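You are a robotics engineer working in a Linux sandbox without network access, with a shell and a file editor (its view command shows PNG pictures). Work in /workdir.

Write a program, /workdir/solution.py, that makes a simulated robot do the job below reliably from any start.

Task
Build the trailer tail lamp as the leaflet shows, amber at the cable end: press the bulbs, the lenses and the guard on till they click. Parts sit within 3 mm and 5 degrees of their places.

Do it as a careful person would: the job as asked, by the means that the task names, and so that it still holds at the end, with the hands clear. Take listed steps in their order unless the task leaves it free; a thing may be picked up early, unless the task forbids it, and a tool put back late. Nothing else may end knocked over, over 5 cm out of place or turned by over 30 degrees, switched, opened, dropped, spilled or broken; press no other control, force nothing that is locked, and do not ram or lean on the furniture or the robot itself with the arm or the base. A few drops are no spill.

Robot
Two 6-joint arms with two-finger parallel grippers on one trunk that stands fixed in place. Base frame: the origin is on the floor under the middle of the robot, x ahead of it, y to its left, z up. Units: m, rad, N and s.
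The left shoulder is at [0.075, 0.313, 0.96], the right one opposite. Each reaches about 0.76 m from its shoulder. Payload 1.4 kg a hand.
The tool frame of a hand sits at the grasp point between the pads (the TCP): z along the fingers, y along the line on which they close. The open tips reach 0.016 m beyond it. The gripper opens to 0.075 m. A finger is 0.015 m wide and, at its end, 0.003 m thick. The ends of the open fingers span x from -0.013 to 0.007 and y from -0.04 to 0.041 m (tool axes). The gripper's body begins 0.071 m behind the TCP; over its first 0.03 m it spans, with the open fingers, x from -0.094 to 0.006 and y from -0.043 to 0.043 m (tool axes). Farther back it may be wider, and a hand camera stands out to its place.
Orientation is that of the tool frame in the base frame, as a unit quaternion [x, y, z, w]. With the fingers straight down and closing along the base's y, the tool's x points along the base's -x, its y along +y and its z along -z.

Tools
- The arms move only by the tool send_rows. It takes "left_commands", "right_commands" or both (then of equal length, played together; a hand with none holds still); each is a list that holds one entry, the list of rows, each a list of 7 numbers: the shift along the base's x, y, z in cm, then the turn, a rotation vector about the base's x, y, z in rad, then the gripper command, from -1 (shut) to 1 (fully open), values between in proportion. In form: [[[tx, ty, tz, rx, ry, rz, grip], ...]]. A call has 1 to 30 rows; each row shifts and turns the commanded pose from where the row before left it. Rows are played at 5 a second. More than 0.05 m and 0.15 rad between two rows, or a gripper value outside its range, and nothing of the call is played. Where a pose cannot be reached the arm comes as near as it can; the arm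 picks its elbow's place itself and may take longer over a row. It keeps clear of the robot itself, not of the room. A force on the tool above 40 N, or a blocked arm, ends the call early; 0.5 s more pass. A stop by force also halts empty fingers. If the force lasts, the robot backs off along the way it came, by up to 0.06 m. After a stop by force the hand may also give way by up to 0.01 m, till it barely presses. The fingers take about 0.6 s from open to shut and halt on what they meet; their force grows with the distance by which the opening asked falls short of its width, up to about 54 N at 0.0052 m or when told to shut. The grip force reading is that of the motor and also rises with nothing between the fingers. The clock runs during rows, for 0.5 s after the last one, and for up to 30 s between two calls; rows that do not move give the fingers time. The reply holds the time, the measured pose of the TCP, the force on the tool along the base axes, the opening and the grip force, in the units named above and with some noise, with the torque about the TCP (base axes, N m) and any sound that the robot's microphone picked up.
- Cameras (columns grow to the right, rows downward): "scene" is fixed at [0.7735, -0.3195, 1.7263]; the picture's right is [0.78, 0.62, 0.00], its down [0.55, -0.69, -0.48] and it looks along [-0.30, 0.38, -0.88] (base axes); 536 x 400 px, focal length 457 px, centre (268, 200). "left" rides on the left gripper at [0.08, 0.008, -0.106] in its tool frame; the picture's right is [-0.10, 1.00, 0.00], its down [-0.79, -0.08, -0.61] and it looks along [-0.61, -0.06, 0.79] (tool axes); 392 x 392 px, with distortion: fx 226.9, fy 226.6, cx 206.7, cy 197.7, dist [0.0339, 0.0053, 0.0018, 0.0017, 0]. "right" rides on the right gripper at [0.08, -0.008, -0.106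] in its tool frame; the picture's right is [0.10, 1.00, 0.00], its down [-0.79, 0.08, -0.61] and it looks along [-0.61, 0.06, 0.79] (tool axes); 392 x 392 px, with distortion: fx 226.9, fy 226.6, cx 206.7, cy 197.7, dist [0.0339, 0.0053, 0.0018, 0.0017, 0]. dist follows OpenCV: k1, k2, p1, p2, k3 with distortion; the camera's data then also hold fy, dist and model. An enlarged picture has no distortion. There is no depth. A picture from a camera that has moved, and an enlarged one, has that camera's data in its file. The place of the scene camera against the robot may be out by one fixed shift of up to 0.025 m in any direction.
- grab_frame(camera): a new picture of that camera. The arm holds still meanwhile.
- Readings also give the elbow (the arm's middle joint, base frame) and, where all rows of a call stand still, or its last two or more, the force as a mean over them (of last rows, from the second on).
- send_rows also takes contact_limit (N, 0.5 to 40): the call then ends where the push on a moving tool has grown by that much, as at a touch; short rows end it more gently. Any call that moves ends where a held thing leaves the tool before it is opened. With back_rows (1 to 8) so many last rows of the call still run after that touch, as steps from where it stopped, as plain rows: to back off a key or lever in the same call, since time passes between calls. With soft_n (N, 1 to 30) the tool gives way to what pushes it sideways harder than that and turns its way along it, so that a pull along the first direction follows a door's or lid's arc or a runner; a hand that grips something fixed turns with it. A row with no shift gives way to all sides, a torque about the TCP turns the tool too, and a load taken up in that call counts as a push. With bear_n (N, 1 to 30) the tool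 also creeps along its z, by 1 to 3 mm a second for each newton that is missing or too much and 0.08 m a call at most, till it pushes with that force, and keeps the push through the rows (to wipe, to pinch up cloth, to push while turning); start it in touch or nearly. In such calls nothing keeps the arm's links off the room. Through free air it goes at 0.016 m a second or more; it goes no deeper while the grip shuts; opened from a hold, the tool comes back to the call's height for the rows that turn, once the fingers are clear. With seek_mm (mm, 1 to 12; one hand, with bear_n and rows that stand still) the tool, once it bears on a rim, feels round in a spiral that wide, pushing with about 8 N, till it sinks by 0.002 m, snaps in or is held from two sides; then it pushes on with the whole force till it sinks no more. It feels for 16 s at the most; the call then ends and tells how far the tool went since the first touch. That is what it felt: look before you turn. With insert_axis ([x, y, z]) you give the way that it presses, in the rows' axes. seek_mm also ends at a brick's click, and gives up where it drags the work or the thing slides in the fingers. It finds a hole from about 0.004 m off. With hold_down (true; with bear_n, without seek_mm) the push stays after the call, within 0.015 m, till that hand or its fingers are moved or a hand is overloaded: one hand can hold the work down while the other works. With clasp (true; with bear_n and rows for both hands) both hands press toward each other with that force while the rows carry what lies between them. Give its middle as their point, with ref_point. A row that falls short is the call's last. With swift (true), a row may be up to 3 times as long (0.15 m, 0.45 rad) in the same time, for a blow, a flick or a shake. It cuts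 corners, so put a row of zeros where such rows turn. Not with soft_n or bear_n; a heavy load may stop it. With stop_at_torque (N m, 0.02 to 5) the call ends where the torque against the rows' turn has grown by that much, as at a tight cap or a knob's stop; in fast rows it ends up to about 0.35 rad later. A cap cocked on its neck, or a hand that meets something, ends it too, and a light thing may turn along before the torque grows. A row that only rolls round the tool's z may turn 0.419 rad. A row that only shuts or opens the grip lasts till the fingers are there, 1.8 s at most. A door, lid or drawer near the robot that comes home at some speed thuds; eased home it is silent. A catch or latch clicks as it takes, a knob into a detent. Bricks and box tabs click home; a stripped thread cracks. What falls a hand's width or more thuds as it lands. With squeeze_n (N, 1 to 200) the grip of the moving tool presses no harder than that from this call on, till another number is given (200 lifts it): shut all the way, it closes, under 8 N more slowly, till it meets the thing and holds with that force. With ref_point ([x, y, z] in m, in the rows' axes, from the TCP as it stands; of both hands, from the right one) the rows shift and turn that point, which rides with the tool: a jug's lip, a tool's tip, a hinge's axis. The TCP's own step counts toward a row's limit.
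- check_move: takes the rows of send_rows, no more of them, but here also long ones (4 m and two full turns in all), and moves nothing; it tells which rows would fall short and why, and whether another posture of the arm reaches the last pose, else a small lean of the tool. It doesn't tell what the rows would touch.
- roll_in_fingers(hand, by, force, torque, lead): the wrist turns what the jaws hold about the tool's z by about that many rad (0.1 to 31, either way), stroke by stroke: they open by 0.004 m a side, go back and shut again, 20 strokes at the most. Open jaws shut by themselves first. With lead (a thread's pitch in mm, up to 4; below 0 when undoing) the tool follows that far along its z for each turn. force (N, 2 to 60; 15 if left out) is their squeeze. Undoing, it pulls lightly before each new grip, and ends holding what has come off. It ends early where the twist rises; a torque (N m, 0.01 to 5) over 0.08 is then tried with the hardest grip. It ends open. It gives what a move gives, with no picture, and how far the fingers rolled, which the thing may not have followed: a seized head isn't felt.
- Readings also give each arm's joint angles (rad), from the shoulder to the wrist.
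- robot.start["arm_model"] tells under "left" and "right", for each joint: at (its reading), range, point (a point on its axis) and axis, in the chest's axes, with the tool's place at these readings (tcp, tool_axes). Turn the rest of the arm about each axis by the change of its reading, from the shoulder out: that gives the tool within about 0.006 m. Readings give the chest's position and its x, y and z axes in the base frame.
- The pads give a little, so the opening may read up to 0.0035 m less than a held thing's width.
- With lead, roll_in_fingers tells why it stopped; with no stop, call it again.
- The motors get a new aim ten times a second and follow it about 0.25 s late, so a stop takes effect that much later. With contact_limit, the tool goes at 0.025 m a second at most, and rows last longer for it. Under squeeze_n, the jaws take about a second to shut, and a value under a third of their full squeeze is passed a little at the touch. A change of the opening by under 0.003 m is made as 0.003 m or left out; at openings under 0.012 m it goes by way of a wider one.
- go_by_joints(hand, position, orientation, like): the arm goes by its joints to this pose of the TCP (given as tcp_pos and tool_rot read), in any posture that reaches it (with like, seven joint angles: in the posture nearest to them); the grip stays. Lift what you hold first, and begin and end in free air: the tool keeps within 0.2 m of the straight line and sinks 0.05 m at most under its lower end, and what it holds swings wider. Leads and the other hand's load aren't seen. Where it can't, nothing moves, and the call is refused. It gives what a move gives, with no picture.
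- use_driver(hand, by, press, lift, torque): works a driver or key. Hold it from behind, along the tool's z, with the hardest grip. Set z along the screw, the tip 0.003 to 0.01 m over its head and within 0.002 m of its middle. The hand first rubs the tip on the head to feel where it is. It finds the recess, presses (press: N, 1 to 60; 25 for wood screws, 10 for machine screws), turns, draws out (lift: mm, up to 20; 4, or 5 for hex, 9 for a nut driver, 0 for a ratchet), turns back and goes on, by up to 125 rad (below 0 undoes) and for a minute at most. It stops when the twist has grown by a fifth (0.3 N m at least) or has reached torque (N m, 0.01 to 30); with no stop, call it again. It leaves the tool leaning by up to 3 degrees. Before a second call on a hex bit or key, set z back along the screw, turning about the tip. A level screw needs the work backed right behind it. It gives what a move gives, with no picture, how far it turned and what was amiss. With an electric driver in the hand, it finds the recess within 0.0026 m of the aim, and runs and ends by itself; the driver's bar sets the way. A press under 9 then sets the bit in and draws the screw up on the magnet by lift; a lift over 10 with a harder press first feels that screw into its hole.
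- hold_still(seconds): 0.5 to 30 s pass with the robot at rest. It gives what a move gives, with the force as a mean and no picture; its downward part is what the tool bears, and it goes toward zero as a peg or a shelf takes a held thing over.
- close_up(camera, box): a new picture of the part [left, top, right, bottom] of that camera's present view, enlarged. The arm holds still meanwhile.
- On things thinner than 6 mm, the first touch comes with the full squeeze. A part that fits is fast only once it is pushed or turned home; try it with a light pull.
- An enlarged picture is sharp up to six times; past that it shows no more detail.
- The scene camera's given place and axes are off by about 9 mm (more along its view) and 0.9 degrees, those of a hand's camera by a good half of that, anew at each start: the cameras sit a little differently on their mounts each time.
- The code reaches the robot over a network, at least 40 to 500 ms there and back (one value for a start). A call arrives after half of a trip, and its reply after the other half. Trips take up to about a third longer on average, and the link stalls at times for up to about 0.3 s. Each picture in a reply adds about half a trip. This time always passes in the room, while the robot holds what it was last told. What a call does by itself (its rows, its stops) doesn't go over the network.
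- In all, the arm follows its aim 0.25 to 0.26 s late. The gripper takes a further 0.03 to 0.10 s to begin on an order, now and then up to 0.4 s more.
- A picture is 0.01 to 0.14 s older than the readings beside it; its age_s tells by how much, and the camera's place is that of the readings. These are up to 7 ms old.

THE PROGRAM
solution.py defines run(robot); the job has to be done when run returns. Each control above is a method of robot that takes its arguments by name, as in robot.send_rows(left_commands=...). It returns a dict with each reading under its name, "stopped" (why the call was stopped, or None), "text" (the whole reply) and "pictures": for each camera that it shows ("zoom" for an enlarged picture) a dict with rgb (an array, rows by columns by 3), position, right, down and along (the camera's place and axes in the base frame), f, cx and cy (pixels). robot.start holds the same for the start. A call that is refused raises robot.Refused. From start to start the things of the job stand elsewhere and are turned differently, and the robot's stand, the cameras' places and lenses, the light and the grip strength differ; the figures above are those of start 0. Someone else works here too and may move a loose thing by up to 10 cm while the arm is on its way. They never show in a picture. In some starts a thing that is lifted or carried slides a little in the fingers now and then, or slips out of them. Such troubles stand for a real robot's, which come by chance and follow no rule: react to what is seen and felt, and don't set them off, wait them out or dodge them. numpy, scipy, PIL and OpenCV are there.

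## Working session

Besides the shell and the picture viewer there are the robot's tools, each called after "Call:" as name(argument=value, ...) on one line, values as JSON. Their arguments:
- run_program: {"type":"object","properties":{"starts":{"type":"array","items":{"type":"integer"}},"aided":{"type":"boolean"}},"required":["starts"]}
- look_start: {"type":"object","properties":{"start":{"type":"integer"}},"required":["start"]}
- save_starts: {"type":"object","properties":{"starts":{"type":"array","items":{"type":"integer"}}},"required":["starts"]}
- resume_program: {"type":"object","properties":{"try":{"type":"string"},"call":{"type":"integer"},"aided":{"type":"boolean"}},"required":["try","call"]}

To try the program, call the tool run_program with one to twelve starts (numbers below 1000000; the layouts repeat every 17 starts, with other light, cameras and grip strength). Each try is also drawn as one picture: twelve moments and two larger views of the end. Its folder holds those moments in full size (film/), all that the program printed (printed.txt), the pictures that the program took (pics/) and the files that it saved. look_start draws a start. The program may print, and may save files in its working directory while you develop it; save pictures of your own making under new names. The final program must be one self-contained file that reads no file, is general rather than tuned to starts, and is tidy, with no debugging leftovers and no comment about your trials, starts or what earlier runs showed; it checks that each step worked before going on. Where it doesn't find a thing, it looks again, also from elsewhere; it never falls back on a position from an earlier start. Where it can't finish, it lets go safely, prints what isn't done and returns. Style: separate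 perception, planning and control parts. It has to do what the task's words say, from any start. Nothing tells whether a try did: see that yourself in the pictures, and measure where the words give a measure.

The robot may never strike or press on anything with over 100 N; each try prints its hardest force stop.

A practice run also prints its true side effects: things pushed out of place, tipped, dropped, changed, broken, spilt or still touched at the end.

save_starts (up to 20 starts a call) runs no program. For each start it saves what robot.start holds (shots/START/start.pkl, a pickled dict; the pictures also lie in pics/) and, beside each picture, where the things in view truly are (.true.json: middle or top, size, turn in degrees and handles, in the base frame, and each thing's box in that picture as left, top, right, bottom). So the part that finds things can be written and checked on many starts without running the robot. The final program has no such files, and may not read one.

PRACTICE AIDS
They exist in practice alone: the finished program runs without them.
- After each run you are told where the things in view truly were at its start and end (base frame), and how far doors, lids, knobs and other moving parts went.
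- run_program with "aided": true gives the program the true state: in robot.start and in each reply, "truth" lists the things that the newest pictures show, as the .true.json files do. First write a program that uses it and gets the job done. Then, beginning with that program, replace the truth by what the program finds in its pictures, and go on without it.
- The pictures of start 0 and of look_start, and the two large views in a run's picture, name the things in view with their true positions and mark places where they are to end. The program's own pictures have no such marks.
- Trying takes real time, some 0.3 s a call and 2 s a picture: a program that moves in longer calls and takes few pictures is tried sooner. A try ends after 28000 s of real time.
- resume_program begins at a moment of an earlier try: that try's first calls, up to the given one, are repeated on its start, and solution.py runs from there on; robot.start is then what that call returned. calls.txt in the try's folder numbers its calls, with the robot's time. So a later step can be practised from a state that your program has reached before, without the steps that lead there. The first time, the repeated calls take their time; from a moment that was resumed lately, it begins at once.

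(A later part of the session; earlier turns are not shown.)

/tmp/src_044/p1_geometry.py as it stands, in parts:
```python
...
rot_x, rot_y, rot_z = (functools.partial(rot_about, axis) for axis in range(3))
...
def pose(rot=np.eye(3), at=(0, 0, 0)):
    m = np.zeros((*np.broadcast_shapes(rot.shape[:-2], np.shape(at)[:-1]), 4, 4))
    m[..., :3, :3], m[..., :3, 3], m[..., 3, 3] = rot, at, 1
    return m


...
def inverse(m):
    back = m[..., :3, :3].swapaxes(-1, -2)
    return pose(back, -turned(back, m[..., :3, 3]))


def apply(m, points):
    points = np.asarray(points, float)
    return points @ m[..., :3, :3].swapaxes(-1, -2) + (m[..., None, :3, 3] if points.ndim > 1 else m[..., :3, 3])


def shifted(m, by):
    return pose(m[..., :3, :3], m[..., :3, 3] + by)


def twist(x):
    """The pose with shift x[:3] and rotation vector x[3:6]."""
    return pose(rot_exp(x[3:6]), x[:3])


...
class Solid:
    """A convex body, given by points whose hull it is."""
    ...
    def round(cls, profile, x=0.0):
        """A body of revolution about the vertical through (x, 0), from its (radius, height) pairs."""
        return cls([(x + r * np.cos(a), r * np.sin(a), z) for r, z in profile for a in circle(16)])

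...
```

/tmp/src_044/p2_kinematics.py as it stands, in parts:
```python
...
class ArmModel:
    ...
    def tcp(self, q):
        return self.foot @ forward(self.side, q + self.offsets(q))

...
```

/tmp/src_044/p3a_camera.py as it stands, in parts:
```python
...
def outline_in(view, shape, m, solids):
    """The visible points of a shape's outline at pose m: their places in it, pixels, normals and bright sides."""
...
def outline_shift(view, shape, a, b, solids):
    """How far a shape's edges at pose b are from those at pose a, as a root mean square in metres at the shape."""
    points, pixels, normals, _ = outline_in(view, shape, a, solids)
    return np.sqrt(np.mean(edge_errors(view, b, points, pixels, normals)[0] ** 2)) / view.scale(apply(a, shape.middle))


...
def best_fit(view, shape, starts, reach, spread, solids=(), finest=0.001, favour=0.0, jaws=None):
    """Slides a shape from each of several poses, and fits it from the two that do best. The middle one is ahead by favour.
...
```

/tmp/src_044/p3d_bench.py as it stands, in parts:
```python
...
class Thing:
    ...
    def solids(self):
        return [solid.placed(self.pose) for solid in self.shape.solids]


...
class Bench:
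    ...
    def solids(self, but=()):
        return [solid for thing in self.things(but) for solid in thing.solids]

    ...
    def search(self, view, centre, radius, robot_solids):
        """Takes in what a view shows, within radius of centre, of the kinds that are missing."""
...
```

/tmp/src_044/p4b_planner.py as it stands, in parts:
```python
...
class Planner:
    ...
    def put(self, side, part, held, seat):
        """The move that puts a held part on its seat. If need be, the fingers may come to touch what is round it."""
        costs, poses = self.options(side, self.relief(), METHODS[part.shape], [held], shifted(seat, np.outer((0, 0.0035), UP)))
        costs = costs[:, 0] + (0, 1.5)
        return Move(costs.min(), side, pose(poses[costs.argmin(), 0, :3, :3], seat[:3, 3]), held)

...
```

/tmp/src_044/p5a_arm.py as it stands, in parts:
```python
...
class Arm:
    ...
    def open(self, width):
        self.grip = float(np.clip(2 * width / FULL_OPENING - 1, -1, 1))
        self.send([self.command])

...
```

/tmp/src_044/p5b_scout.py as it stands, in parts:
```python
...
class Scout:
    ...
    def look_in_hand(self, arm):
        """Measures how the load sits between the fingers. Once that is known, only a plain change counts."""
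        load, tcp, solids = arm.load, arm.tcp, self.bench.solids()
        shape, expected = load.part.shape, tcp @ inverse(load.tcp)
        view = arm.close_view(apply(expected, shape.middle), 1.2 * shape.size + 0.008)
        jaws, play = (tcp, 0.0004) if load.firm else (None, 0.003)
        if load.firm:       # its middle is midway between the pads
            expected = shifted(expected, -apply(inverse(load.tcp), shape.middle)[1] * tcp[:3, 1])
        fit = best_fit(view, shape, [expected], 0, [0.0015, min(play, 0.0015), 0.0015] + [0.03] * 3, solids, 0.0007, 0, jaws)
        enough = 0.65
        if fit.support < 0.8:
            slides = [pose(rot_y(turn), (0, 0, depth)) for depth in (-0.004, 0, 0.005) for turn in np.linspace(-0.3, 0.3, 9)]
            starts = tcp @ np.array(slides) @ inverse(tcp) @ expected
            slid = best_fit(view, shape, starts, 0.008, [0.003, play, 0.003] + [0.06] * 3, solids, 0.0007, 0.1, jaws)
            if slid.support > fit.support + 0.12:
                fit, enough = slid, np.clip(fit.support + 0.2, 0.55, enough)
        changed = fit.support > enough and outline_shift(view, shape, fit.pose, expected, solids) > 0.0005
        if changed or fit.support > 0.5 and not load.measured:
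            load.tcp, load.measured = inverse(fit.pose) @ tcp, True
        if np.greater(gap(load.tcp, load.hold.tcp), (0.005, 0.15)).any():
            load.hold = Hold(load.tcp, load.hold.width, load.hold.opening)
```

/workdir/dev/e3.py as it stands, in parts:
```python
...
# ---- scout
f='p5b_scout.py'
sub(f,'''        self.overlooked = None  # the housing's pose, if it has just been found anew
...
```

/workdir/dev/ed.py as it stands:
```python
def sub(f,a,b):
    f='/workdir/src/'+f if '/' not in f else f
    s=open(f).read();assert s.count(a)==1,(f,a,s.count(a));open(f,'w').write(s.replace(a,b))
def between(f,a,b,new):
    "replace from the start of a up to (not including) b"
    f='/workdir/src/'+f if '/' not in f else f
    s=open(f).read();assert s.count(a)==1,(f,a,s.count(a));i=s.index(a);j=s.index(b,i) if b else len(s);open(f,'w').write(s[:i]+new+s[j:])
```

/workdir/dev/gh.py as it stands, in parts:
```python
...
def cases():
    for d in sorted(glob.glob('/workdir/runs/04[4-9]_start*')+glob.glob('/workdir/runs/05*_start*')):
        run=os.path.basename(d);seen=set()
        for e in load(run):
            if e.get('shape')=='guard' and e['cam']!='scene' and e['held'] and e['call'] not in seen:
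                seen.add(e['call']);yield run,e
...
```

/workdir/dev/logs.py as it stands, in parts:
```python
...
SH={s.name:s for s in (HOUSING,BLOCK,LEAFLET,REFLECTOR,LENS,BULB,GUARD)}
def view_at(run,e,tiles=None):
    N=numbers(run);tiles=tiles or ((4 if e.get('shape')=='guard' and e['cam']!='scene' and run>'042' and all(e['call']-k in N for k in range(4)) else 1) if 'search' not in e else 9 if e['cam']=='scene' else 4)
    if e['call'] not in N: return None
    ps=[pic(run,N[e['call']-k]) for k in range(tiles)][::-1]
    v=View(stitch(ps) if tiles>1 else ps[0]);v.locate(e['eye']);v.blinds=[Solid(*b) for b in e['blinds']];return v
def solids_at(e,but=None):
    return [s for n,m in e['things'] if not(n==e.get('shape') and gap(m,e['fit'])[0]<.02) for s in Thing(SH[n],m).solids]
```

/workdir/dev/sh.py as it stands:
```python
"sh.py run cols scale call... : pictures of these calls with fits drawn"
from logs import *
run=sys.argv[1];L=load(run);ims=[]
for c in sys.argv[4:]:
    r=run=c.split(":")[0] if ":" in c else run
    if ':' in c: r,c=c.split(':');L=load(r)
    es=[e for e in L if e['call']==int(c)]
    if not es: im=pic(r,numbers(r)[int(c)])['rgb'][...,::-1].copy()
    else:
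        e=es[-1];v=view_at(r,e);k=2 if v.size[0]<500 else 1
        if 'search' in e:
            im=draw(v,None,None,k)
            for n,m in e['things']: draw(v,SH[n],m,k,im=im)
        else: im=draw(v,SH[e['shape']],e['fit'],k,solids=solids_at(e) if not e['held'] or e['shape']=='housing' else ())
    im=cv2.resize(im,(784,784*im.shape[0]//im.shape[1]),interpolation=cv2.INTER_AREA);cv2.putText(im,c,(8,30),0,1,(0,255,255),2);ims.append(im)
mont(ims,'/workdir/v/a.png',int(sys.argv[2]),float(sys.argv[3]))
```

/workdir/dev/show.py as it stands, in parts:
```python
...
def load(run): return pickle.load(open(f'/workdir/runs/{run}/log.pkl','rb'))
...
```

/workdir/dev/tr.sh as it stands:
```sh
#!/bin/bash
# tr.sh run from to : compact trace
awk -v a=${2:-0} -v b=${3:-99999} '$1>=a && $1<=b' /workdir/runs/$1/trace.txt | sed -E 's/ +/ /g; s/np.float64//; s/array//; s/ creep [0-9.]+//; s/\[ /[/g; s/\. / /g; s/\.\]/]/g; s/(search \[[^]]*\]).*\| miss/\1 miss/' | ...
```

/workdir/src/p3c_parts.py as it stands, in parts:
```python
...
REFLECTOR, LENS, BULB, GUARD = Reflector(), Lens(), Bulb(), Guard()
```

```bash
cd /workdir && cat src/p3d_bench.py
```

```text
# ======================================================================================================
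# Perception, 3: finding the things on the bench
# ======================================================================================================

# How many there are of each kind and colour; each kind is sought before those that it may hide.
STOCK = {(LEAFLET, ""): 1, (GUARD, ""): 1, (LENS, "amber"): 1, (LENS, "red"): 2, (LENS, "clear"): 1,
         (REFLECTOR, ""): 4, (BLOCK, ""): 1, (BULB, "amber"): 1, (BULB, "clear"): 3}
SEARCH_GRID = np.array([*itertools.product(np.arange(0.18, 0.83, 0.04), np.arange(-0.76, 0.77, 0.04), [BENCH_Z + 0.02])])


@dataclass(eq=False)
class Thing:
    shape: Shape
    pose: np.ndarray
    colour: str = ""
    quality: float = 0.0    # of the best fit so far
    detail: float = 0.0     # pixels per metre in the picture that gave its pose

    @property
    def middle(self):
        return apply(self.pose, self.shape.middle)

    @property
    def solids(self):
        return [solid.placed(self.pose) for solid in self.shape.solids]


def paint_at(view, points):
    """The median logarithms of red, green and blue at these points."""
    pixels = np.clip(np.round(view.project(points)).astype(int), 0, view.size - 1)
    return np.median(np.log(view.rgb[pixels[:, 1], pixels[:, 0]] + 20.0), axis=0)


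def colour_of(view, shape, m):
    if shape not in (LENS, BULB):
        return ""
    points = apply(m, shape.middle + 0.55 * shape.RADIUS * CORNERS)
    if shape is BULB:   # its brass cap may stand before the glass, or shine through it
        points = np.r_[points, apply(m, 0.85 * shape.RADIUS * CORNERS)]
        points = points[~shape.solids[0].placed(m).hides(1.5 * points - 0.5 * view.eye, view.eye)]
    red, green, blue = paint_at(view, points)
    return "clear" if red - blue < 0.9 else "red" if green - blue < 0.35 * (red - blue) else "amber"


def find_housing(view, centre, radius, mounted=(), hints=()):
    """The housing's best fit within radius of centre. Its blue cable tells which way round it lies.

    mounted: the bodies on it, in its own frame. hints: poses near which it is likely to be.
    """
    def tried(m, reach=0.015, swing=0.06):
        fit = best_fit(view, HOUSING, m @ pose(rot_z(np.arange(-swing, swing + 0.01, 0.03))), reach,
                       [0.03, 0.03, 0.02, 0.05, 0.05, 0.1], [solid.placed(m) for solid in mounted])
        cable = apply(fit.pose, HOUSING.CABLE)
        red, _, blue = paint_at(view, cable)
        fit.quality += 0.2 * (blue - red > 0.3 and view.shows(cable).all())
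        return fit

    def rank(fit):
        """The wells are all alike, so a fit that has some of them outside the picture may be off by whole wells."""
        return fit.quality + 0.3 * view.shows(apply(fit.pose, HOUSING.SPINE)).mean()

    guesses = match_plan(view, HOUSING.plans[0], centre, radius, HOUSING.yaws, 5)
    fits = [tried(guess @ rest) for guess in guesses for rest in HOUSING.rests] + [tried(hint, 0.05, 0.3) for hint in hints]
    if fits:
        best = max(fits, key=lambda fit: fit.quality)
        fits += [tried(best.pose @ pose(at=(wells * np.diff(HOUSING.WELLS)[0], 0, 0))) for wells in range(-3, 4)]
    return max((fit for fit in fits if fit.quality > HOUSING.least_quality), key=rank, default=None)


def bulb_in_well(view, seat, solids, favour=0.0):
    """The bulb that best explains what is seen at a seat. An upright one is ahead by favour."""
    fits = [best_fit(view, BULB, seat @ way, 0.002, [0.001] * 3 + [0.03] * 3, solids) for way in BULB.in_well]
    fit = max(fits, key=lambda each: each.quality + favour * (each is fits[0]))
    return Thing(BULB, fit.pose, colour_of(view, BULB, fit.pose), fit.quality, view.detail(seat[:3, 3]))


def at_rest(shape, m):
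    """The nearest pose in which a shape can lie still on the bench, unless it lies on something else."""
    rest = min(itertools.chain(shape.rests, *shape.falls), key=lambda rest: abs(rest[2, 2] - m[2, 2]))
    axis = unit(m[:3, 2] * (1, 1, 0)) * np.hypot(*rest[:2, 2]) + UP * rest[2, 2]
    rested = pose(turn_between(m[:3, 2], axis) @ m[:3, :3], (*m[:2, 3], BENCH_Z + rest[2, 3]))
    return rested if (apply(m, shape.feet) - apply(rested, shape.feet))[:, 2].max() < 0.011 else m


class Bench:
    """What is known of the things on the bench."""

    def __init__(self):
        self.housing = None
        self.loose = []     # also the leaflet and the block
        self.fitted = []    # parts on the housing, each with its pose in the housing's frame
        self.lost = []      # parts that are no longer where they were last known to be
        self.phantoms = []  # finds that a closer look did not bear out
        self.ground = []    # points at which things have been seen to lie
        self.looks = np.zeros(len(SEARCH_GRID))     # how well each place has been searched
        self.searches = 0   # since the last loss; the more there were, the likelier it is that the part has fallen over

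    def stock(self, shape, colour=None):
        return [thing for thing in self.loose if thing.shape is shape and colour in (None, thing.colour)]

    def wanted(self, shape, colour):
        return STOCK.get((shape, colour), 0) - sum((p.shape, p.colour) == (shape, colour) for p, _ in self.fitted)

    def missing(self):
        return [kind for kind in STOCK if len(self.stock(*kind)) < self.wanted(*kind)]

    def is_lost(self, shape):
        return any(part.shape is shape for part in self.lost)

    def things(self, but=()):
        return [thing for thing in [self.housing, *self.loose, *(part for part, _ in self.fitted)] if thing not in but]

    def solids(self, but=()):
        return [solid for thing in self.things(but) for solid in thing.solids]

    def screens(self, part):
        """The solids that may hide a part. A bulb is seen inside the reflector that is round it."""
        bowls = [thing for thing, _ in self.fitted if thing.shape is REFLECTOR and part.shape is BULB]
        return self.solids(but=[part, *(bowl for bowl in bowls if flat_distance(bowl.middle, part.middle) < 0.025)])

    def bulk(self, but=()):
        return [solid.placed(thing.pose) for thing in self.things(but) for solid in thing.shape.bulk]

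    def parts_near(self, point, distance):
        return [thing for thing in self.loose if thing.shape not in (LEAFLET, BLOCK)
                and flat_distance(apply(thing.pose, thing.shape.points), point).min() < distance]

    def beyond_ground(self, points):
        """How far points are outside the part of the bench on which things have been seen to lie."""
        hull = ConvexHull([self.housing.middle[:2], *self.ground], qhull_options="QJ").equations
        return (points[..., :2] @ hull[:, :2].T + hull[:, 2]).max(-1)

    def mounted(self):
        return [solid.placed(seat) for part, seat in self.fitted for solid in part.shape.solids]

    def move_housing(self, m):
        self.housing = Thing(HOUSING, on_bench(*m[:2, 3], heading(m[:3, 0])))
        for part, seat in self.fitted:
            part.pose = self.housing.pose @ seat

    def lose(self, part, refuted=False):
        """Notes that a part has to be found anew. The block is sought anew along with a bulb."""
        if refuted:
            self.phantoms.append(part)
        self.loose = [thing for thing in self.loose if thing is not part and (thing.shape, part.shape) != (BLOCK, BULB)]
        self.lost.append(part)
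        self.looks[:] = self.searches = 0

    def search(self, view, centre, radius, robot_solids):
        """Takes in what a view shows, within radius of centre, of the kinds that are missing."""
        for shape in dict.fromkeys(shape for shape, _ in self.missing()):
            if shape is BULB and self.is_lost(BULB):
                self.search_wells(view, robot_solids)
            if shape is BULB and not self.stock(BLOCK):
                continue
            view.known_edges.clear()    # they take much memory
            solids = robot_solids + self.solids(but=self.stock(shape))
            for plan in shape.plans:
                for guess in match_plan(view, plan, centre, radius, shape.yaws, shape.guesses, robot_solids if shape.perches else solids):
                    finds = [self.try_guess(view, shape, starts, solids, odds)
                             for starts, odds in self.rests_at(view, shape, guess, plan.height)]
                    self.take_in(view, max(finds, key=lambda find: find.quality))
        seen = (np.linalg.norm(SEARCH_GRID - centre, axis=1) < radius) & view.shows(SEARCH_GRID, self.solids())
        for offset in rot_z(circle(4)) @ (0.03, 0, 0):
            seen &= view.shows(SEARCH_GRID + offset, robot_solids, border=10)
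        self.looks += seen * np.minimum(1, view.detail(SEARCH_GRID) / 900) ** 2
        self.searches += 1
        self.lost = [part for part in self.lost if any(shape is part.shape for shape, _ in self.missing())]

    def search_wells(self, view, robot_solids):
        """Takes in the bulbs that have fallen into wells. The brass cap tells one from the rings of an empty well."""
        housing = self.refit_housing(view, robot_solids)
        for x in HOUSING.WELLS[sum(part.shape is BULB for part, _ in self.fitted):] if housing.support > 0.6 else ():
            seat = housing.pose @ pose(at=(x, 0, HOUSING.BULB_SEAT))
            found = bulb_in_well(view, seat, robot_solids + self.screens(Thing(BULB, seat)))
            red, _, blue = paint_at(view, apply(found.pose, 0.003 * CORNERS + (BULB.NECK - 0.004) * UP))
            found.quality *= self.credit(found) * (0.92 if red - blue > 0.5 else 0.8)
            self.take_in(view, found)

    def refit_housing(self, view, solids):
        """The housing's fit close to where it is known to be, behind these and the known solids."""
        return best_fit(view, HOUSING, [self.housing.pose], 0.012, [0.005] * 3 + [0.02] * 3, solids + self.solids(but=[self.housing]))

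    def rests_at(self, view, shape, guess, height):
        """The ways in which a shape may lie where its plan was matched: stacks of poses, each with its odds."""
        def under_sight(rests):
            poses = guess @ np.array(rests)
            middles = apply(poses, shape.middle)
            return shifted(poses, view.at_height(view.project(guess[:3, 3] + UP * height), middles[:, 2:]) - middles)

        poses = guess @ pose(rot_z(np.linspace(-0.02, 0.02, 9) / shape.size)) if len(shape.yaws) > 1 else under_sight(shape.rests)
        if shape is BULB:
            x, y, _ = apply(inverse(self.stock(BLOCK)[0].pose), poses[0, :3, 3])
            poses = poses[:1] if np.hypot(np.subtract(Block.HOLES, x), y).min() < 0.009 else poses[1:]
        if not self.is_lost(shape):
            return [(poses, 1)]
        return [(poses, 1), *((under_sight(way), 0.95) for way in shape.perches),
                *((under_sight(way), min(0.92, 0.76 + 0.04 * self.searches)) for way in shape.falls)]

    def try_guess(self, view, shape, starts, solids, odds):
        fit = best_fit(view, shape, starts, 0.01 + 0.08 * shape.size, [0.02, 0.02, shape.height_doubt, 0.02, 0.02, 0.3], solids)
        found = Thing(shape, at_rest(shape, fit.pose), colour_of(view, shape, fit.pose), fit.quality * odds)
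        found.detail = view.detail(found.middle)
        found.quality *= self.credit(found)
        if shape.size < 0.05 and any(solid.holds(found.middle, 0.3 * shape.size) for solid in solids):
            found.quality *= 0.6
        return found

    def credit(self, found):
        """A find counts for less if one like it has been refuted."""
        alike = [other for other in self.phantoms if other.shape is found.shape and other.pose[:3, 2] @ found.pose[:3, 2] > 0.8]
        return 0.8 if any(np.linalg.norm(other.middle - found.middle) < 0.5 * found.shape.size for other in alike) else 1.0

    def take_in(self, view, found):
        """Adds a find that is good enough, unless a better one of the same thing or enough of its kind are known."""
        shape, sight = found.shape, unit(found.middle - view.eye)
        if found.quality < shape.least_quality:
            return
        for known in self.stock(shape):
            if np.linalg.norm(np.cross(known.middle - found.middle, sight)) < 0.7 * shape.size:
                if found.detail * found.quality ** 2 > known.detail * known.quality ** 2:
                    self.loose[self.loose.index(known)] = found
                return
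        self.loose.append(found)
        self.ground += list(apply(found.pose, shape.feet)[:, :2])
        rivals = self.stock(shape, found.colour)
        if len(rivals) > self.wanted(shape, found.colour):
            self.loose.remove(min(rivals, key=lambda thing: thing.quality))
```

```bash
cd /workdir/dev && export OMP_NUM_THREADS=1 && cat > e.py <<'E'
from ed import *
between('p5b_scout.py',"        jaws, play = (tcp, 0.0004) if load.firm","        if changed or fit.support","        fit, changed = part_in_hand(view, shape, expected, tcp, load.firm, solids)\n")
sub('p3d_bench.py',"def at_rest(shape, m):",'''def part_in_hand(view, shape, expected, tcp, firm, solids):
    """The fit of a held part, and whether that is plainly not where it was expected."""
    jaws, play = (tcp, 0.0004) if firm else (None, 0.003)
    if firm:    # its middle is midway between the pads
        expected = shifted(expected, -apply(inverse(tcp) @ expected, shape.middle)[1] * tcp[:3, 1])
    fit = best_fit(view, shape, [expected], 0, [0.0015, min(play, 0.0015), 0.0015] + [0.03] * 3, solids, 0.0007, 0, jaws)
    enough = 0.65
    if fit.support < 0.8:
        slides = [pose(rot_y(turn), (0, 0, depth)) for depth in (-0.004, 0, 0.005) for turn in np.linspace(-0.3, 0.3, 9)]
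        starts = tcp @ np.array(slides) @ inverse(tcp) @ expected
        slid = best_fit(view, shape, starts, 0.008, [0.003, play, 0.003] + [0.06] * 3, solids, 0.0007, 0.1, jaws)
        before, after = (len(outline_in(view, shape, each.pose, solids)[0]) for each in (fit, slid))
        if slid.support * min(1, 1.2 * after / max(before, 1)) > fit.support + 0.12:    # few edges are easily matched
            fit, enough = slid, np.clip(fit.support + 0.2, 0.55, enough)
    return fit, fit.support > enough and outline_shift(view, shape, fit.pose, expected, solids) > 0.0005


def at_rest(shape, m):''')
sub('p5b_scout.py',"load, tcp, solids = arm.load, arm.tcp, self.bench.solids()","load, tcp = arm.load, arm.tcp")
sub('p5b_scout.py',"load.firm, solids)","load.firm, self.bench.solids())")
E
python3 e.py; cat > gt.py <<'E'
from gh import *
best=pickle.load(open('gh.pkl','rb'));R=[];t0=time.time()
for i,(run,e) in enumerate(cases()):
    if run[-2:]=='81' and e['call']>642 or (run,e['call']) not in best or i%2 and run[-2:] not in('81','87'): continue
    v=view_at(run,e);tcp=e['tcp'];x=best[run,e['call']];solids=solids_at(e);rng=np.random.default_rng(i);c=apply(inverse(tcp)@x,GUARD.middle);o=[]
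    for k in range(9):
        m=tcp@pose(at=c)@twist(rng.normal(size=6)*((.0012,.0003,.0012,.008,.012,.008) if k<4 else (.002,.0003,.002,.008,.08,.008)))@pose(at=-c)@inverse(tcp)@x if k else e['starts'][0]
        f,ch=part_in_hand(v,GUARD,m,tcp,True,solids);err=1000*np.abs(apply(inverse(x)@f.pose,GUARD.feet)-GUARD.feet).max()
        o.append('%.1f/%.2f'%(err,f.support));R.append((k<4,err))
    if max(r[1] for r in R[-9:])>1.5: print(run[-2:],e['call'],'tilt %d'%np.degrees(np.arcsin(-tcp[2,0])),*o,flush=True)
R=np.array(R);print('small',(R[R[:,0]==1,1]>1.5).mean(),'big',(R[R[:,0]==0,1]>1.5).mean(),len(R),time.time()-t0)
E
python3 gt.py
```

```text
80 635 tilt 9 0.0/0.82 0.1/0.83 0.1/0.80 0.2/0.84 0.4/0.83 0.1/0.83 0.1/0.83 3.6/0.71 0.2/0.80
82 697 tilt 19 0.1/0.78 0.5/0.78 1.2/0.65 0.2/0.77 0.1/0.78 0.1/0.79 1.6/0.72 0.1/0.78 0.1/0.79
83 726 tilt 19 0.0/0.83 2.4/0.82 0.1/0.83 0.0/0.82 0.5/0.84 0.2/0.83 0.1/0.81 0.0/0.82 0.2/0.83
87 720 tilt 35 0.8/0.89 1.2/0.85 0.8/0.79 1.2/0.79 1.0/0.89 0.8/0.78 1.0/0.78 1.5/0.73 8.1/0.59
87 726 tilt 37 0.6/0.77 0.8/0.78 1.0/0.74 0.5/0.82 1.9/0.77 1.8/0.79 0.8/0.77 0.1/0.84 1.4/0.77
87 732 tilt 38 0.3/0.80 0.7/0.72 1.0/0.79 0.2/0.77 1.6/0.79 11.1/0.92 0.1/0.80 0.4/0.74 0.9/0.77
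87 740 tilt 38 3.6/0.64 1.6/0.92 1.4/0.83 2.3/0.79 1.6/0.87 1.7/0.89 2.8/0.68 1.1/0.88 4.8/0.54
small 0.05 big 0.11 180 31.548201084136963
```

```bash
cd /workdir && cat > dev/mv.py <<'E'
import glob,re,sys
for f in sorted(glob.glob('/workdir/runs/0[3-9]*_start*/trace.txt')):
    kind=None;put=None
    for l in open(f):
        if '=== FIT' in l: kind=l.split()[3]
        if ' PUT ' in l: put=re.search(r'tilt (-?\d+)',l);put=put and put[1]
        if ' FETCH' in l or ' PRESS' in l or ' LAY' in l or 'ASIDE' in l: put=None
        if kind==sys.argv[1] and put and ' v ' in l: print(f.split('start')[1][:-10]+':'+put+'° '+re.sub(r'\(.*?\)','',l.split(' v ')[1]).split()[-1],end='; ')
E
python3 dev/mv.py guard; W=190 dev/tr.sh 044_start84 150 260
```

```text
35:9° 0.4/0.9; 38:9° 1.2/0.7; 44:9° 1.2/0.5; 45:9° 2.4/12.5; 45:14° 4.2/14.5; 45:14° 1.4/11.8; 45:14° 3.6/13.9; 49:9° 0.8/0.3; 36:50° 0.9/-0.1; 41:9° 1.0/0.8; 46:9° 0.6/0.1; 50:9° 0.8/-0.2; 51:9° 0.4/0.2; 52:9° 1.2/0.2; 53:50° 0.6/-0.3; 54:9° 0.7/0.9; 55:9° 0.7/0.7; 56:20° 0.9/0.7; 57:20° 1.0/0.6; 58:9° 0.7/0.2; 59:9° 1.1/0.8; 62:9° 1.2/0.4; 61:9° 1.3/0.9; 63:9° 0.7/0.7; 65:20° 0.5/0.4; 66:9° 0.9/0.2; 68:9° 0.7/0.2; 69:9° 0.4/-0.1; 70:50° 3.8/5.9; 70:50° 2.9/1.6; 71:9° 0.9/-0.0; 72:9° 1.7/3.4; 72:9° 0.2/1.0; 73:20° 1.2/0.2; 65:29° 0.6/1.0; 66:29° 1.2/3.7; 66:33° 6.6/5.5; 67:9° 0.7/0.4; 74:20° 0.7/-0.1; 76:9° 3.1/0.5; 77:29° 2.1/0.4; 78:9° 0.7/0.6; 66:0° 0.6/-0.5; 80:9° 0.5/-0.6; 81:52° 4.0/2.5; 82:20° 0.9/1.0; 83:20° 1.5/0.8; 85:9° 1.1/0.3; 86:20° 1.1/0.6; 87:40° 1.5/1.8; 88:9° 0.7/0.2; 89:9° 1.1/0.0;  151 miss v 0.9/0.9 0.9/0.9
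 151 fit reflector sup 0.89 q 0.87 [0.2 0.1 0.3] [6 -3 0]
 151 in hand [2.7 -0.1 0.6 -4.1 4.5 5.9]
 155 miss 0.9/0.9 0.7/0.8 0.7/0.8
 155 fit housing sup 0.70 q 0.64 [0.1 1 0.8] [11 -4 -2]
 156 fit reflector sup 1.00 q 0.96 [0.3 0.3 1.6] [-0 0 0]
 156 inspect True
 156 === FIT reflector 0.102 t=368
 156 FETCH left cost 1.2 tilt -10 az 1 at [169 105 740] w 46
 159 scene guard 0.89 [-0.2 1.1 -1.3]
 161 fit reflector sup 0.92 q 0.89 [1.5 -2.8 1.6] [0 0 -0]
 167 miss 3.6/-0.8 1.5/1.1 1.0/0.7 | v 0.6/0.2 0.6/0.2
 167 shut 0.0
 169 !!! SETBACK the fingers missed the reflector
 169 FETCH right cost 1.3 tilt -10 az 1 at [170 102 740] w 46
 174 scene guard 0.91 [-0.1 0.4 -0.7]
 176 fit reflector sup 0.00 q 0.02 [0.4 6.2 -0.1] [-0 -0 0]
 176 fit reflector sup 0.00 q 0.04 [-6.5 1.1 -0.1] [0 -0 -0]
 176 fit reflector sup 0.00 q 0.03 [-2.8 3.1 -0 ] [0 -0 -0]
 176 fit reflector sup 0.00 q 0.02 [6.7 -11.1 0.1] [0 0 -0]
 176 fit reflector sup 0.00 q 0.02 [8.8 -8.6 0.3] [0 0 0]
 176 !!! LOST reflector [170.5 102 740 ]
 176 !!! SETBACK the reflector is not where it was
 182 search [216 112 760] miss ['reflector'] cpu 4
 191 search [324 132 760] miss ['reflector'] cpu 4
 197 search [308 111 760] miss ['reflector'] cpu 3
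 202 search [315 103 760] miss ['reflector'] cpu 5
 213 search [375 68 760] miss [] cpu 7
 213 FETCH None
 213 CLEAR None
 213 !!! LOST reflector [268.6 -70.9 763 ]
 213 !!! SETBACK no reflector for this place can be taken
 220 search [260 -80 760] miss ['reflector'] cpu 5
 225 search [387 -43 760] miss ['reflector'] cpu 4
 233 search [212 -126 760] miss [] cpu 6
 233 FETCH right cost 0.4 tilt -33 az -114 at [363 -227 763] w 46
 237 fit reflector sup 0.03 q 0.08 [-1.1 17.8 0.6] [0 -0 -385]
 237 fit reflector sup 0.24 q 0.19 [-9.1 9.4 -0 ] [-1 -0 163]
 237 fit reflector sup 0.11 q 0.13 [13.9 2.3 0.4] [0 -1 600]
 237 fit reflector sup 0.10 q 0.15 [11.6 6.9 0.3] [0 -0 -242]
 237 fit reflector sup 0.24 q 0.21 [-9.2 14.6 -0 ] [0 0 163]
 237 fit reflector sup 0.07 q 0.09 [-12.4 10.5 0.1] [0 0 -611]
 237 !!! LOST reflector [363.4 -226.7 763 ]
 237 !!! SETBACK the reflector is not where it was
 244 search [348 -239 760] miss ['reflector'] cpu 5
 249 search [470 -282 760] miss [] cpu 6
 249 FETCH None
 249 CLEAR None
 249 !!! LOST reflector [500.6 -357.8 763 ]
 249 !!! SETBACK no reflector for this place can be taken
 255 search [504 -356 760] miss [] cpu 5
 255 FETCH right cost 3.1 tilt 54 az -45 at [385 -570 763] w 46
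 259 fit reflector sup 0.24 q 0.21 [5.9 5.2 2.9] [0 0 19]
 259 fit reflector sup 0.34 q 0.26 [-1.5 10 -0.2] [2 -2 630]
 259 fit reflector sup 0.16 q 0.16 [-10.1 -5.2 0.7] [5 -1 -31]
 259 fit reflector sup 0.25 q 0.23 [-6.6 -6.7 -1.4] [0 0 -29]
 259 fit reflector sup 0.36 q 0.28 [7.5 -2.4 -0.5] [2 -3 650]
 259 fit reflector sup 0.36 q 0.28 [2.3 3.6 -1.1] [4 -2 -396]
 259 !!! LOST reflector [385.2 -570 763 ]
 259 !!! SETBACK the reflector is not where it was
```

```bash
cd /workdir/dev && export OMP_NUM_THREADS=1 && sed -n 1,32p ../src/p3b_shapes.py && python3 sh.py 044_start84 3 0.62 161 182 191 197 202 213
```

```text
# ======================================================================================================
# Perception, 2: the shapes of the parts and of the hand
# ======================================================================================================

# Colours, as their differences in redness, blueness and brightness from the bench.
METAL, PAPER, BLACK, ORANGE = (-0.1, 0.17, 0.0), (-0.08, 0.13, 0.05), (-0.1, 0.17, -0.25), (0.4, -0.3, -0.15)


@functools.lru_cache(maxsize=1)
def grain(size):
    """Faint noise, which keeps a blank part of a picture from matching anything."""
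    return np.random.default_rng(0).normal(0, 0.02, size).astype(np.float32)


class Plan:
    """A coarse picture of a shape from above, painted from boxes: (x range, y range, colour)."""

    def __init__(self, half_size, height, step, boxes):
        self.height, self.step = height, step
        xs, ys = (np.arange(-round(half / step), round(half / step) + 1) * step for half in half_size)
        self.image = np.zeros((len(ys), len(xs), 3), np.float32)
        for box_x, box_y, colour in boxes:
            cover_x, cover_y = (np.clip(np.minimum(v - low, high - v) / step + 0.5, 0, 1)
                                for v, (low, high) in ((xs, box_x), (ys, box_y)))
            self.image += np.outer(cover_y, cover_x)[..., None] * (colour - self.image)
        self.image = cv2.GaussianBlur(self.image, (0, 0), 1.0)

    @classmethod
    def spot(cls, radius, height, colour):
        side = (-0.85 * radius, 0.85 * radius)
        return cls((1.9 * radius, 1.9 * radius), height, radius / 5, [(side, side, colour)])
```

View /workdir/v/a.png

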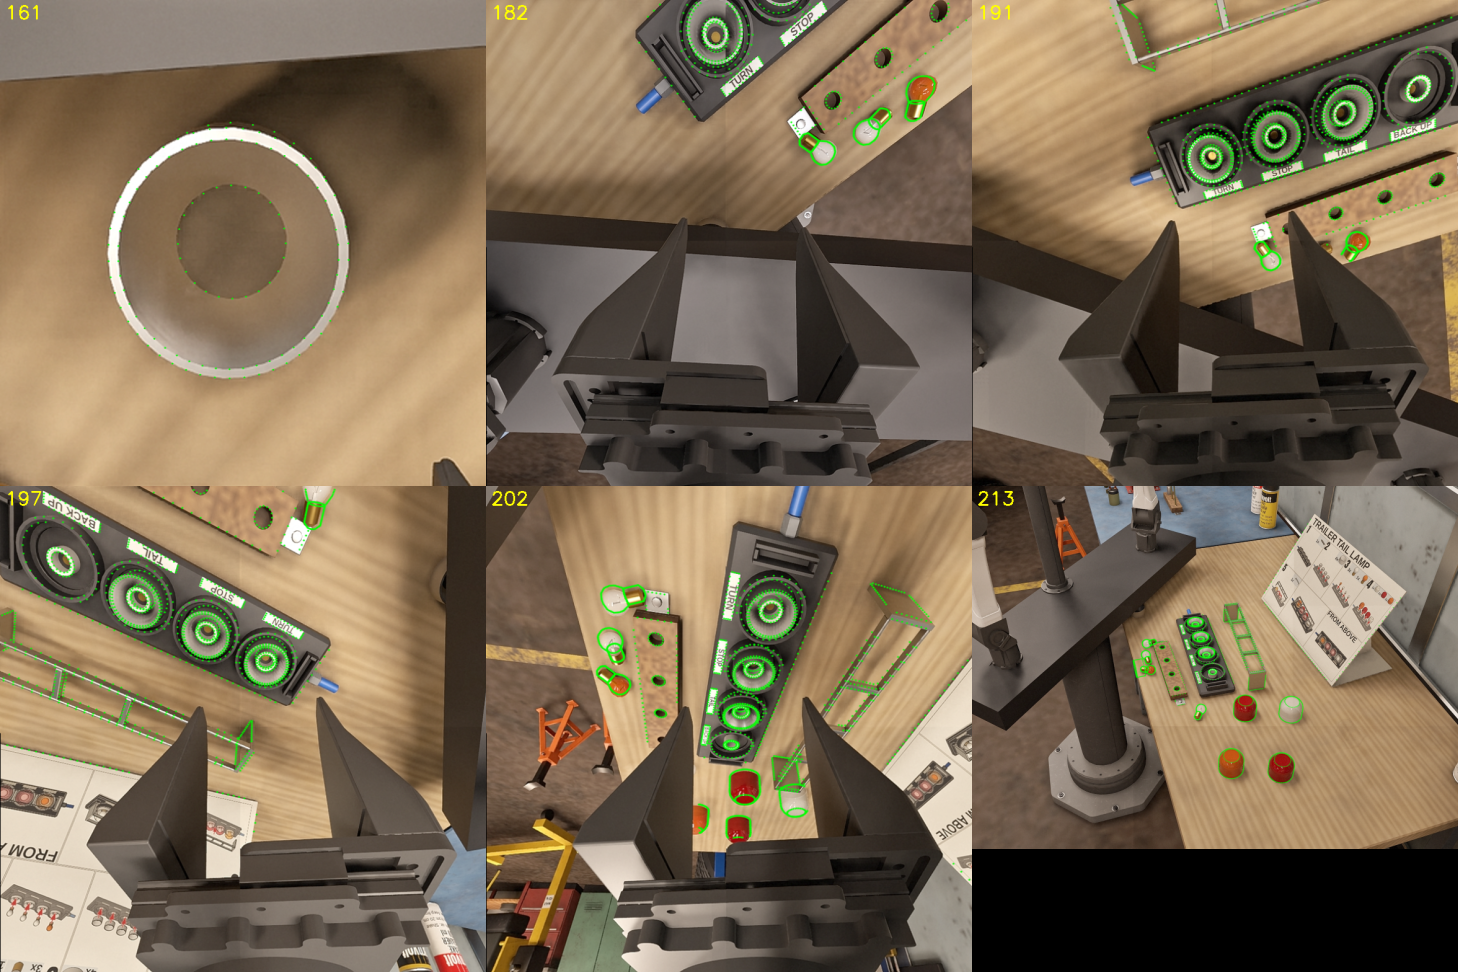

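```bash
cd /workdir && grep -n -A22 "^FINGER\b\|^FINGER =" src/*.py | cut -d- -f3- | head -40
```

```text
0.0215, 0.006), (-0.02, -0.037, 0.01), (-0.041, -0.054, 0.02),
                   (-0.054, -0.096, 0.029), (-0.07, -0.096, 0.029)])
FINGER_FRONT = 0.007
PALM = Solid.box((-0.098, 0.007), (-0.047, 0.047), (-0.105, -0.064))
TRUNK = [Solid.box((-0.08, 0.16), (-0.44, 0.44), (0.8, 0.85)), Solid.box((-0.08, 0.01), (-0.035, 0.035), (0.85, 1.6)),
         *(Solid.box((x - 0.04, x + 0.04), (y - 0.04, y + 0.04), (0.85, 1.0)) for x, y, _ in ARM_FOOT.values())]


def hand_solids(width, margin=0.0015):
    """The gripper's body and its fingers, in the tool frame."""
    return [PALM] + [Solid([(x, side * (width / 2 + y), z + margin) for z, back, thick in FINGER[pair]
                            for x in (back, FINGER_FRONT + margin) for y in (-margin, thick + margin)])
                     for side in (-1, 1) for pair in ([0, 2], [2, 3], [3, 4, 5])]


def arm_solids(model, q):
    """An arm's links and its hand, roughly."""
    joints, _, tcp = skeleton(model.side, q)
    ends = apply(model.foot, np.r_[joints[1:5], apply(tcp, [(-0.03, 0, -0.06), (0.06, 0, -0.11), (0, 0, -0.02)])])
    return [Solid(np.r_[a + 0.05 * CORNERS, b + 0.05 * CORNERS]) for a, b in zip(ends, ends[1:])]
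```

```bash
cd /workdir && sed -E 's/ +/ /g' runs/044_start89/trace.txt | awk '$1>=285 && $1<=375' | grep -E "scene|LOST|search|FETCH|PUT|PRESS" | sed -E 's/(search \[[^]]*\]).*(gua[^ ]*).*/\1 \2/' | cut -c1-110; echo; W=150 dev/tr.sh 044_start80 515 535; echo; W=150 dev/tr.sh 044_start85 598 612
```

```text
 288 FETCH right cost 1.5 tilt -23 az -18 at [252. -63. 752.] w 24
 290 scene guard 0.48 [-2. 1.7 0.5]
 301 !!! LOST guard [ 527. -183.2 740. ]
 301 search [ 527. -183. 797.] gua0.81(517,-174)
 301 FETCH right cost 2.2 tilt -23 az -18 at [252. -63. 752.] w 24
 304 scene guard 0.51 [ 5.3 -5. -7.3]
 315 !!! LOST guard [ 517.2 -174.6 751.6]
 315 search [ 518. -175. 808.] gua0.89(526,-183)
 315 FETCH right cost 1.5 tilt -23 az -18 at [252. -63. 752.] w 24
 318 scene guard 0.48 [-1.7 1.5 0.1]
 329 !!! LOST guard [ 526.9 -183.2 740. ]
 329 search [ 527. -183. 797.] gua0.82(517,-174)
 329 FETCH right cost 2.2 tilt -23 az -18 at [252. -63. 752.] w 24
 332 scene guard 0.52 [ 5.3 -4.9 -7.3]
 343 !!! LOST guard [ 517.3 -174.6 751.4]
 343 search [ 518. -175. 808.] gua0.89(527,-183)
 343 FETCH right cost 1.5 tilt -23 az -18 at [252. -63. 752.] w 24
 346 scene guard 0.50 [-2.1 1.7 0.3]
 357 !!! LOST guard [ 527.1 -183.3 740. ]
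 357 search [ 527. -183. 797.] gua0.89(526,-183)
 369 PUT right cost 0.0 tilt 54 az -63 at [ 393. -257. 794.] w 24
 372 scene guard 0.70 [ 2. -1.2 -5.8]

 515 fit lens sup 0.67 q 0.79 [4.3 -1.4 3.5] [-1 -3 10]
 515 fit lens sup 0.66 q 0.78 [-7.4 -3.1 3.4] [-3 -4 9]
 515 fit lens sup 0.68 q 0.80 [-0.9 -2.2 3.2] [-1 -9 24]
 515 fit lens sup 0.73 q 0.81 [10.3 -0.5 3.4] [-4 -2 -59]
 515 fit lens sup 0.73 q 0.81 [16.1 0.3 3.4] [-4 -1 -59]
 522 miss 1.1/2.3(-7,-1,2N) 1.3/2.0 1.1/2.4 1.2/0.6 1.4/-1.0 0.5/0.9 |
 522 fit lens sup 0.62 q 0.78 [-0.5 0.4 3 ] [-12 18 -4]
 522 fit lens sup 0.60 q 0.77 [-11.6 -1.6 2.8] [-11 21 -7]
 522 fit lens sup 0.61 q 0.78 [-6.1 -0.6 2.9] [-14 18 -18]
 522 fit lens sup 0.62 q 0.78 [5.4 1.4 3 ] [-13 18 -8]
 522 fit lens sup 0.63 q 0.78 [11.2 2.3 3.1] [-13 18 -12]
 525 miss v 0.7/-0.9 0.7/-0.9
 525 shut 55.3
 525 !!! SETBACK the right arm does not reach that far
 525 PUT right cost 0.0 tilt 59 az 86 at [396 47 765] w 54
 528 scene guard 0.92 [-1.2 3.5 -4.3]
 529 fit housing sup 0.60 q 0.39 [-2 -2 0.5] [-14 1 -8]
 530 fit lens sup 0.77 q 0.85 [0.2 1.1 4.7] [34 2 5]
 530 fit lens sup 0.78 q 0.87 [0.2 2.5 4.9] [44 3 26]
 530 in hand [0 0 0 0 0 0]
 533 miss 1.2/2.8 0.5/-0.2 |
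 533 fit lens sup 0.69 q 0.78 [-0 1.5 -4 ] [40 -2 -4]
 533 fit lens sup 0.76 q 0.83 [-0.1 2.9 -3.8] [56 -2 4]
 533 in hand [-3.5 -0.4 -2.7 -2.9 40.2 -2.9]

 598 fit lens sup 0.76 q 0.67 [5.2 6.2 2 ] [-5 4 12]
 598 fit lens sup 0.58 q 0.57 [-2.5 -0.5 0.8] [-11 11 17]
 598 fit lens sup 0.75 q 0.66 [0.7 2.3 1.9] [-5 4 12]
 598 fit lens sup 0.23 q 0.30 [4.2 3.2 6.7] [-4 5 10]
 598 fit lens sup 0.27 q 0.31 [-5.4 2.1 17.2] [-4 -1 -35]
 598 FETCH right cost 3.6 tilt 58 az 38 at [650 70 740] w 54
 601 fit lens sup 0.77 q 0.70 [0.1 0.3 1.3] [4 -5 25]
 601 fit lens sup 0.57 q 0.60 [-5.9 -6.1 0.3] [-3 -9 14]
 601 fit lens sup 0.77 q 0.70 [-4.3 -3.6 1.2] [4 -5 24]
 601 fit lens sup 0.77 q 0.70 [4.5 4.2 1.3] [4 -5 27]
 601 fit lens sup 0.29 q 0.37 [8 7.3 6.2] [-2 8 -5]
 604 miss 4.6/13.9 0.7/-0.3 |
 604 fit lens sup 0.79 q 0.79 [-1.9 -2 2.6] [-5 -0 86]
 604 fit lens sup 0.63 q 0.64 [-2.4 -4.7 2.4] [-9 -0 -14]
 604 fit lens sup 0.76 q 0.76 [-6.2 -6.1 2.6] [-6 -0 22]
 604 fit lens sup 0.79 q 0.78 [2.3 2 2.6] [-5 -0 86]
 604 fit lens sup 0.55 q 0.53 [0.7 -2.3 2.6] [-8 1 -8]
 606 miss 0.4/-0.7 |
 606 fit lens sup 0.69 q 0.69 [-2.4 -3.3 4 ] [-13 3 -23]
 606 fit lens sup 0.87 q 0.83 [-7.1 -7.7 1.6] [-16 14 -8]
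 606 fit lens sup 0.69 q 0.69 [-6.4 -7.6 4 ] [-13 3 -41]
 606 fit lens sup 0.69 q 0.69 [1.5 1 4.1] [-13 3 -28]
 606 fit lens sup 0.39 q 0.33 [4 -3.3 14.7] [1 2 2]
 606 !!! SETBACK the right arm does not reach that far
 606 FETCH right cost 4.6 tilt 58 az 39 at [649 69 740] w 54
 606 DRAG ('right cost 1.2 tilt 0 az -69 at [649 69 740] w 0', ([-29.3, -52.3, 0 ]))
 609 shut 0.0
 610 fit lens sup 0.84 q 0.85 [0.8 -0.8 0.1] [-1 -4 -6]
```

```bash
cd /workdir/dev && export OMP_NUM_THREADS=1 && cat > gs.py <<'E'
from logs import *
for d in sorted(glob.glob('/workdir/runs/%s_start*'%sys.argv[1])):
    run=os.path.basename(d);A=[];B=[]
    for e in load(run):
        if e.get('shape')!='guard' or e['held']: continue
        v=view_at(run,e)
        if v is None: continue
        if e['cam']=='scene':
            f=best_fit(v,GUARD,e['starts'],.015,[.01]*3+[.02,.02,.1],[Solid(*b) for b in e['robot']]+[s for n,m in e['things'] if n!='guard' for s in Thing(SH[n],m).solids]);A.append((e['support'],f.support))
        else:
            f=best_fit(v,GUARD,e['starts'],e['reach'],e['spread'],[s for n,m in e['things'] if n!='guard' for s in Thing(SH[n],m).solids],e['finest'],e['favour']);B.append('%.2f>%.2f %.1f'%(e['support'],f.support,1000*np.linalg.norm(apply(f.pose,GUARD.middle)-apply(e['fit'],GUARD.middle))))
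    A=np.array(A).reshape(-1,2);print(run[-2:],len(A),np.median(A,0).round(2),A[A.min(1)<.66].round(2).tolist(),B[-3:],flush=True)
E
python3 gs.py 044
```

```text
80 36 [0.92 0.86] [] ['0.83>0.83 0.7', '0.89>0.79 0.7']
81 33 [0.84 0.87] [[0.59, 0.54], [0.42, 0.44]] ['0.68>0.89 0.6', '0.84>0.84 0.5', '0.83>0.84 0.5']
82 34 [0.88 0.85] [] ['0.84>0.81 0.6', '0.76>0.80 0.5', '0.79>0.82 0.5']
83 37 [0.94 0.91] [] ['0.78>0.88 0.7', '0.77>0.89 0.6', '0.77>0.92 0.6']
84 8 [0.91 0.88] [] []
85 35 [0.98 0.96] [] ['0.90>0.88 0.6', '0.91>0.88 0.5', '0.93>0.93 0.6']
86 47 [0.97 0.88] [[0.2, 0.15], [0.78, 0.62]] ['0.84>0.93 0.7', '0.78>0.90 0.6', '0.82>0.94 0.6']
87 40 [0.92 0.9 ] [[0.52, 0.51], [0.66, 0.74], [0.67, 0.65]] ['0.77>0.78 0.6', '0.59>0.77 0.9']
88 39 [0.96 0.93] [[0.19, 0.27], [0.43, 0.44]] ['0.82>0.88 0.6', '0.84>0.82 0.5', '0.84>0.87 0.7']
89 37 [0.95 0.91] [[0.65, 0.65], [0.7, 0.62], [0.68, 0.58], [0.48, 0.45], [0.51, 0.46], [0.48, 0.48], [0.52, 0.48], [0.5, 0.48], [0.64, 0.51]] ['0.81>0.79 0.6', '0.78>0.85 0.8']
```

```bash
cd /workdir/dev && export OMP_NUM_THREADS=1 && python3 sh.py 044_start89 3 0.55 290 044_start87:$(grep -B1 "LOST guard" ../runs/044_start87/trace.txt | head -1 | awk '{print $1}') 044_start81:$(grep -B1 "LOST guard" ../runs/044_start81/trace.txt | head -1 | awk '{print $1}')
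```

```text
(no output)
```

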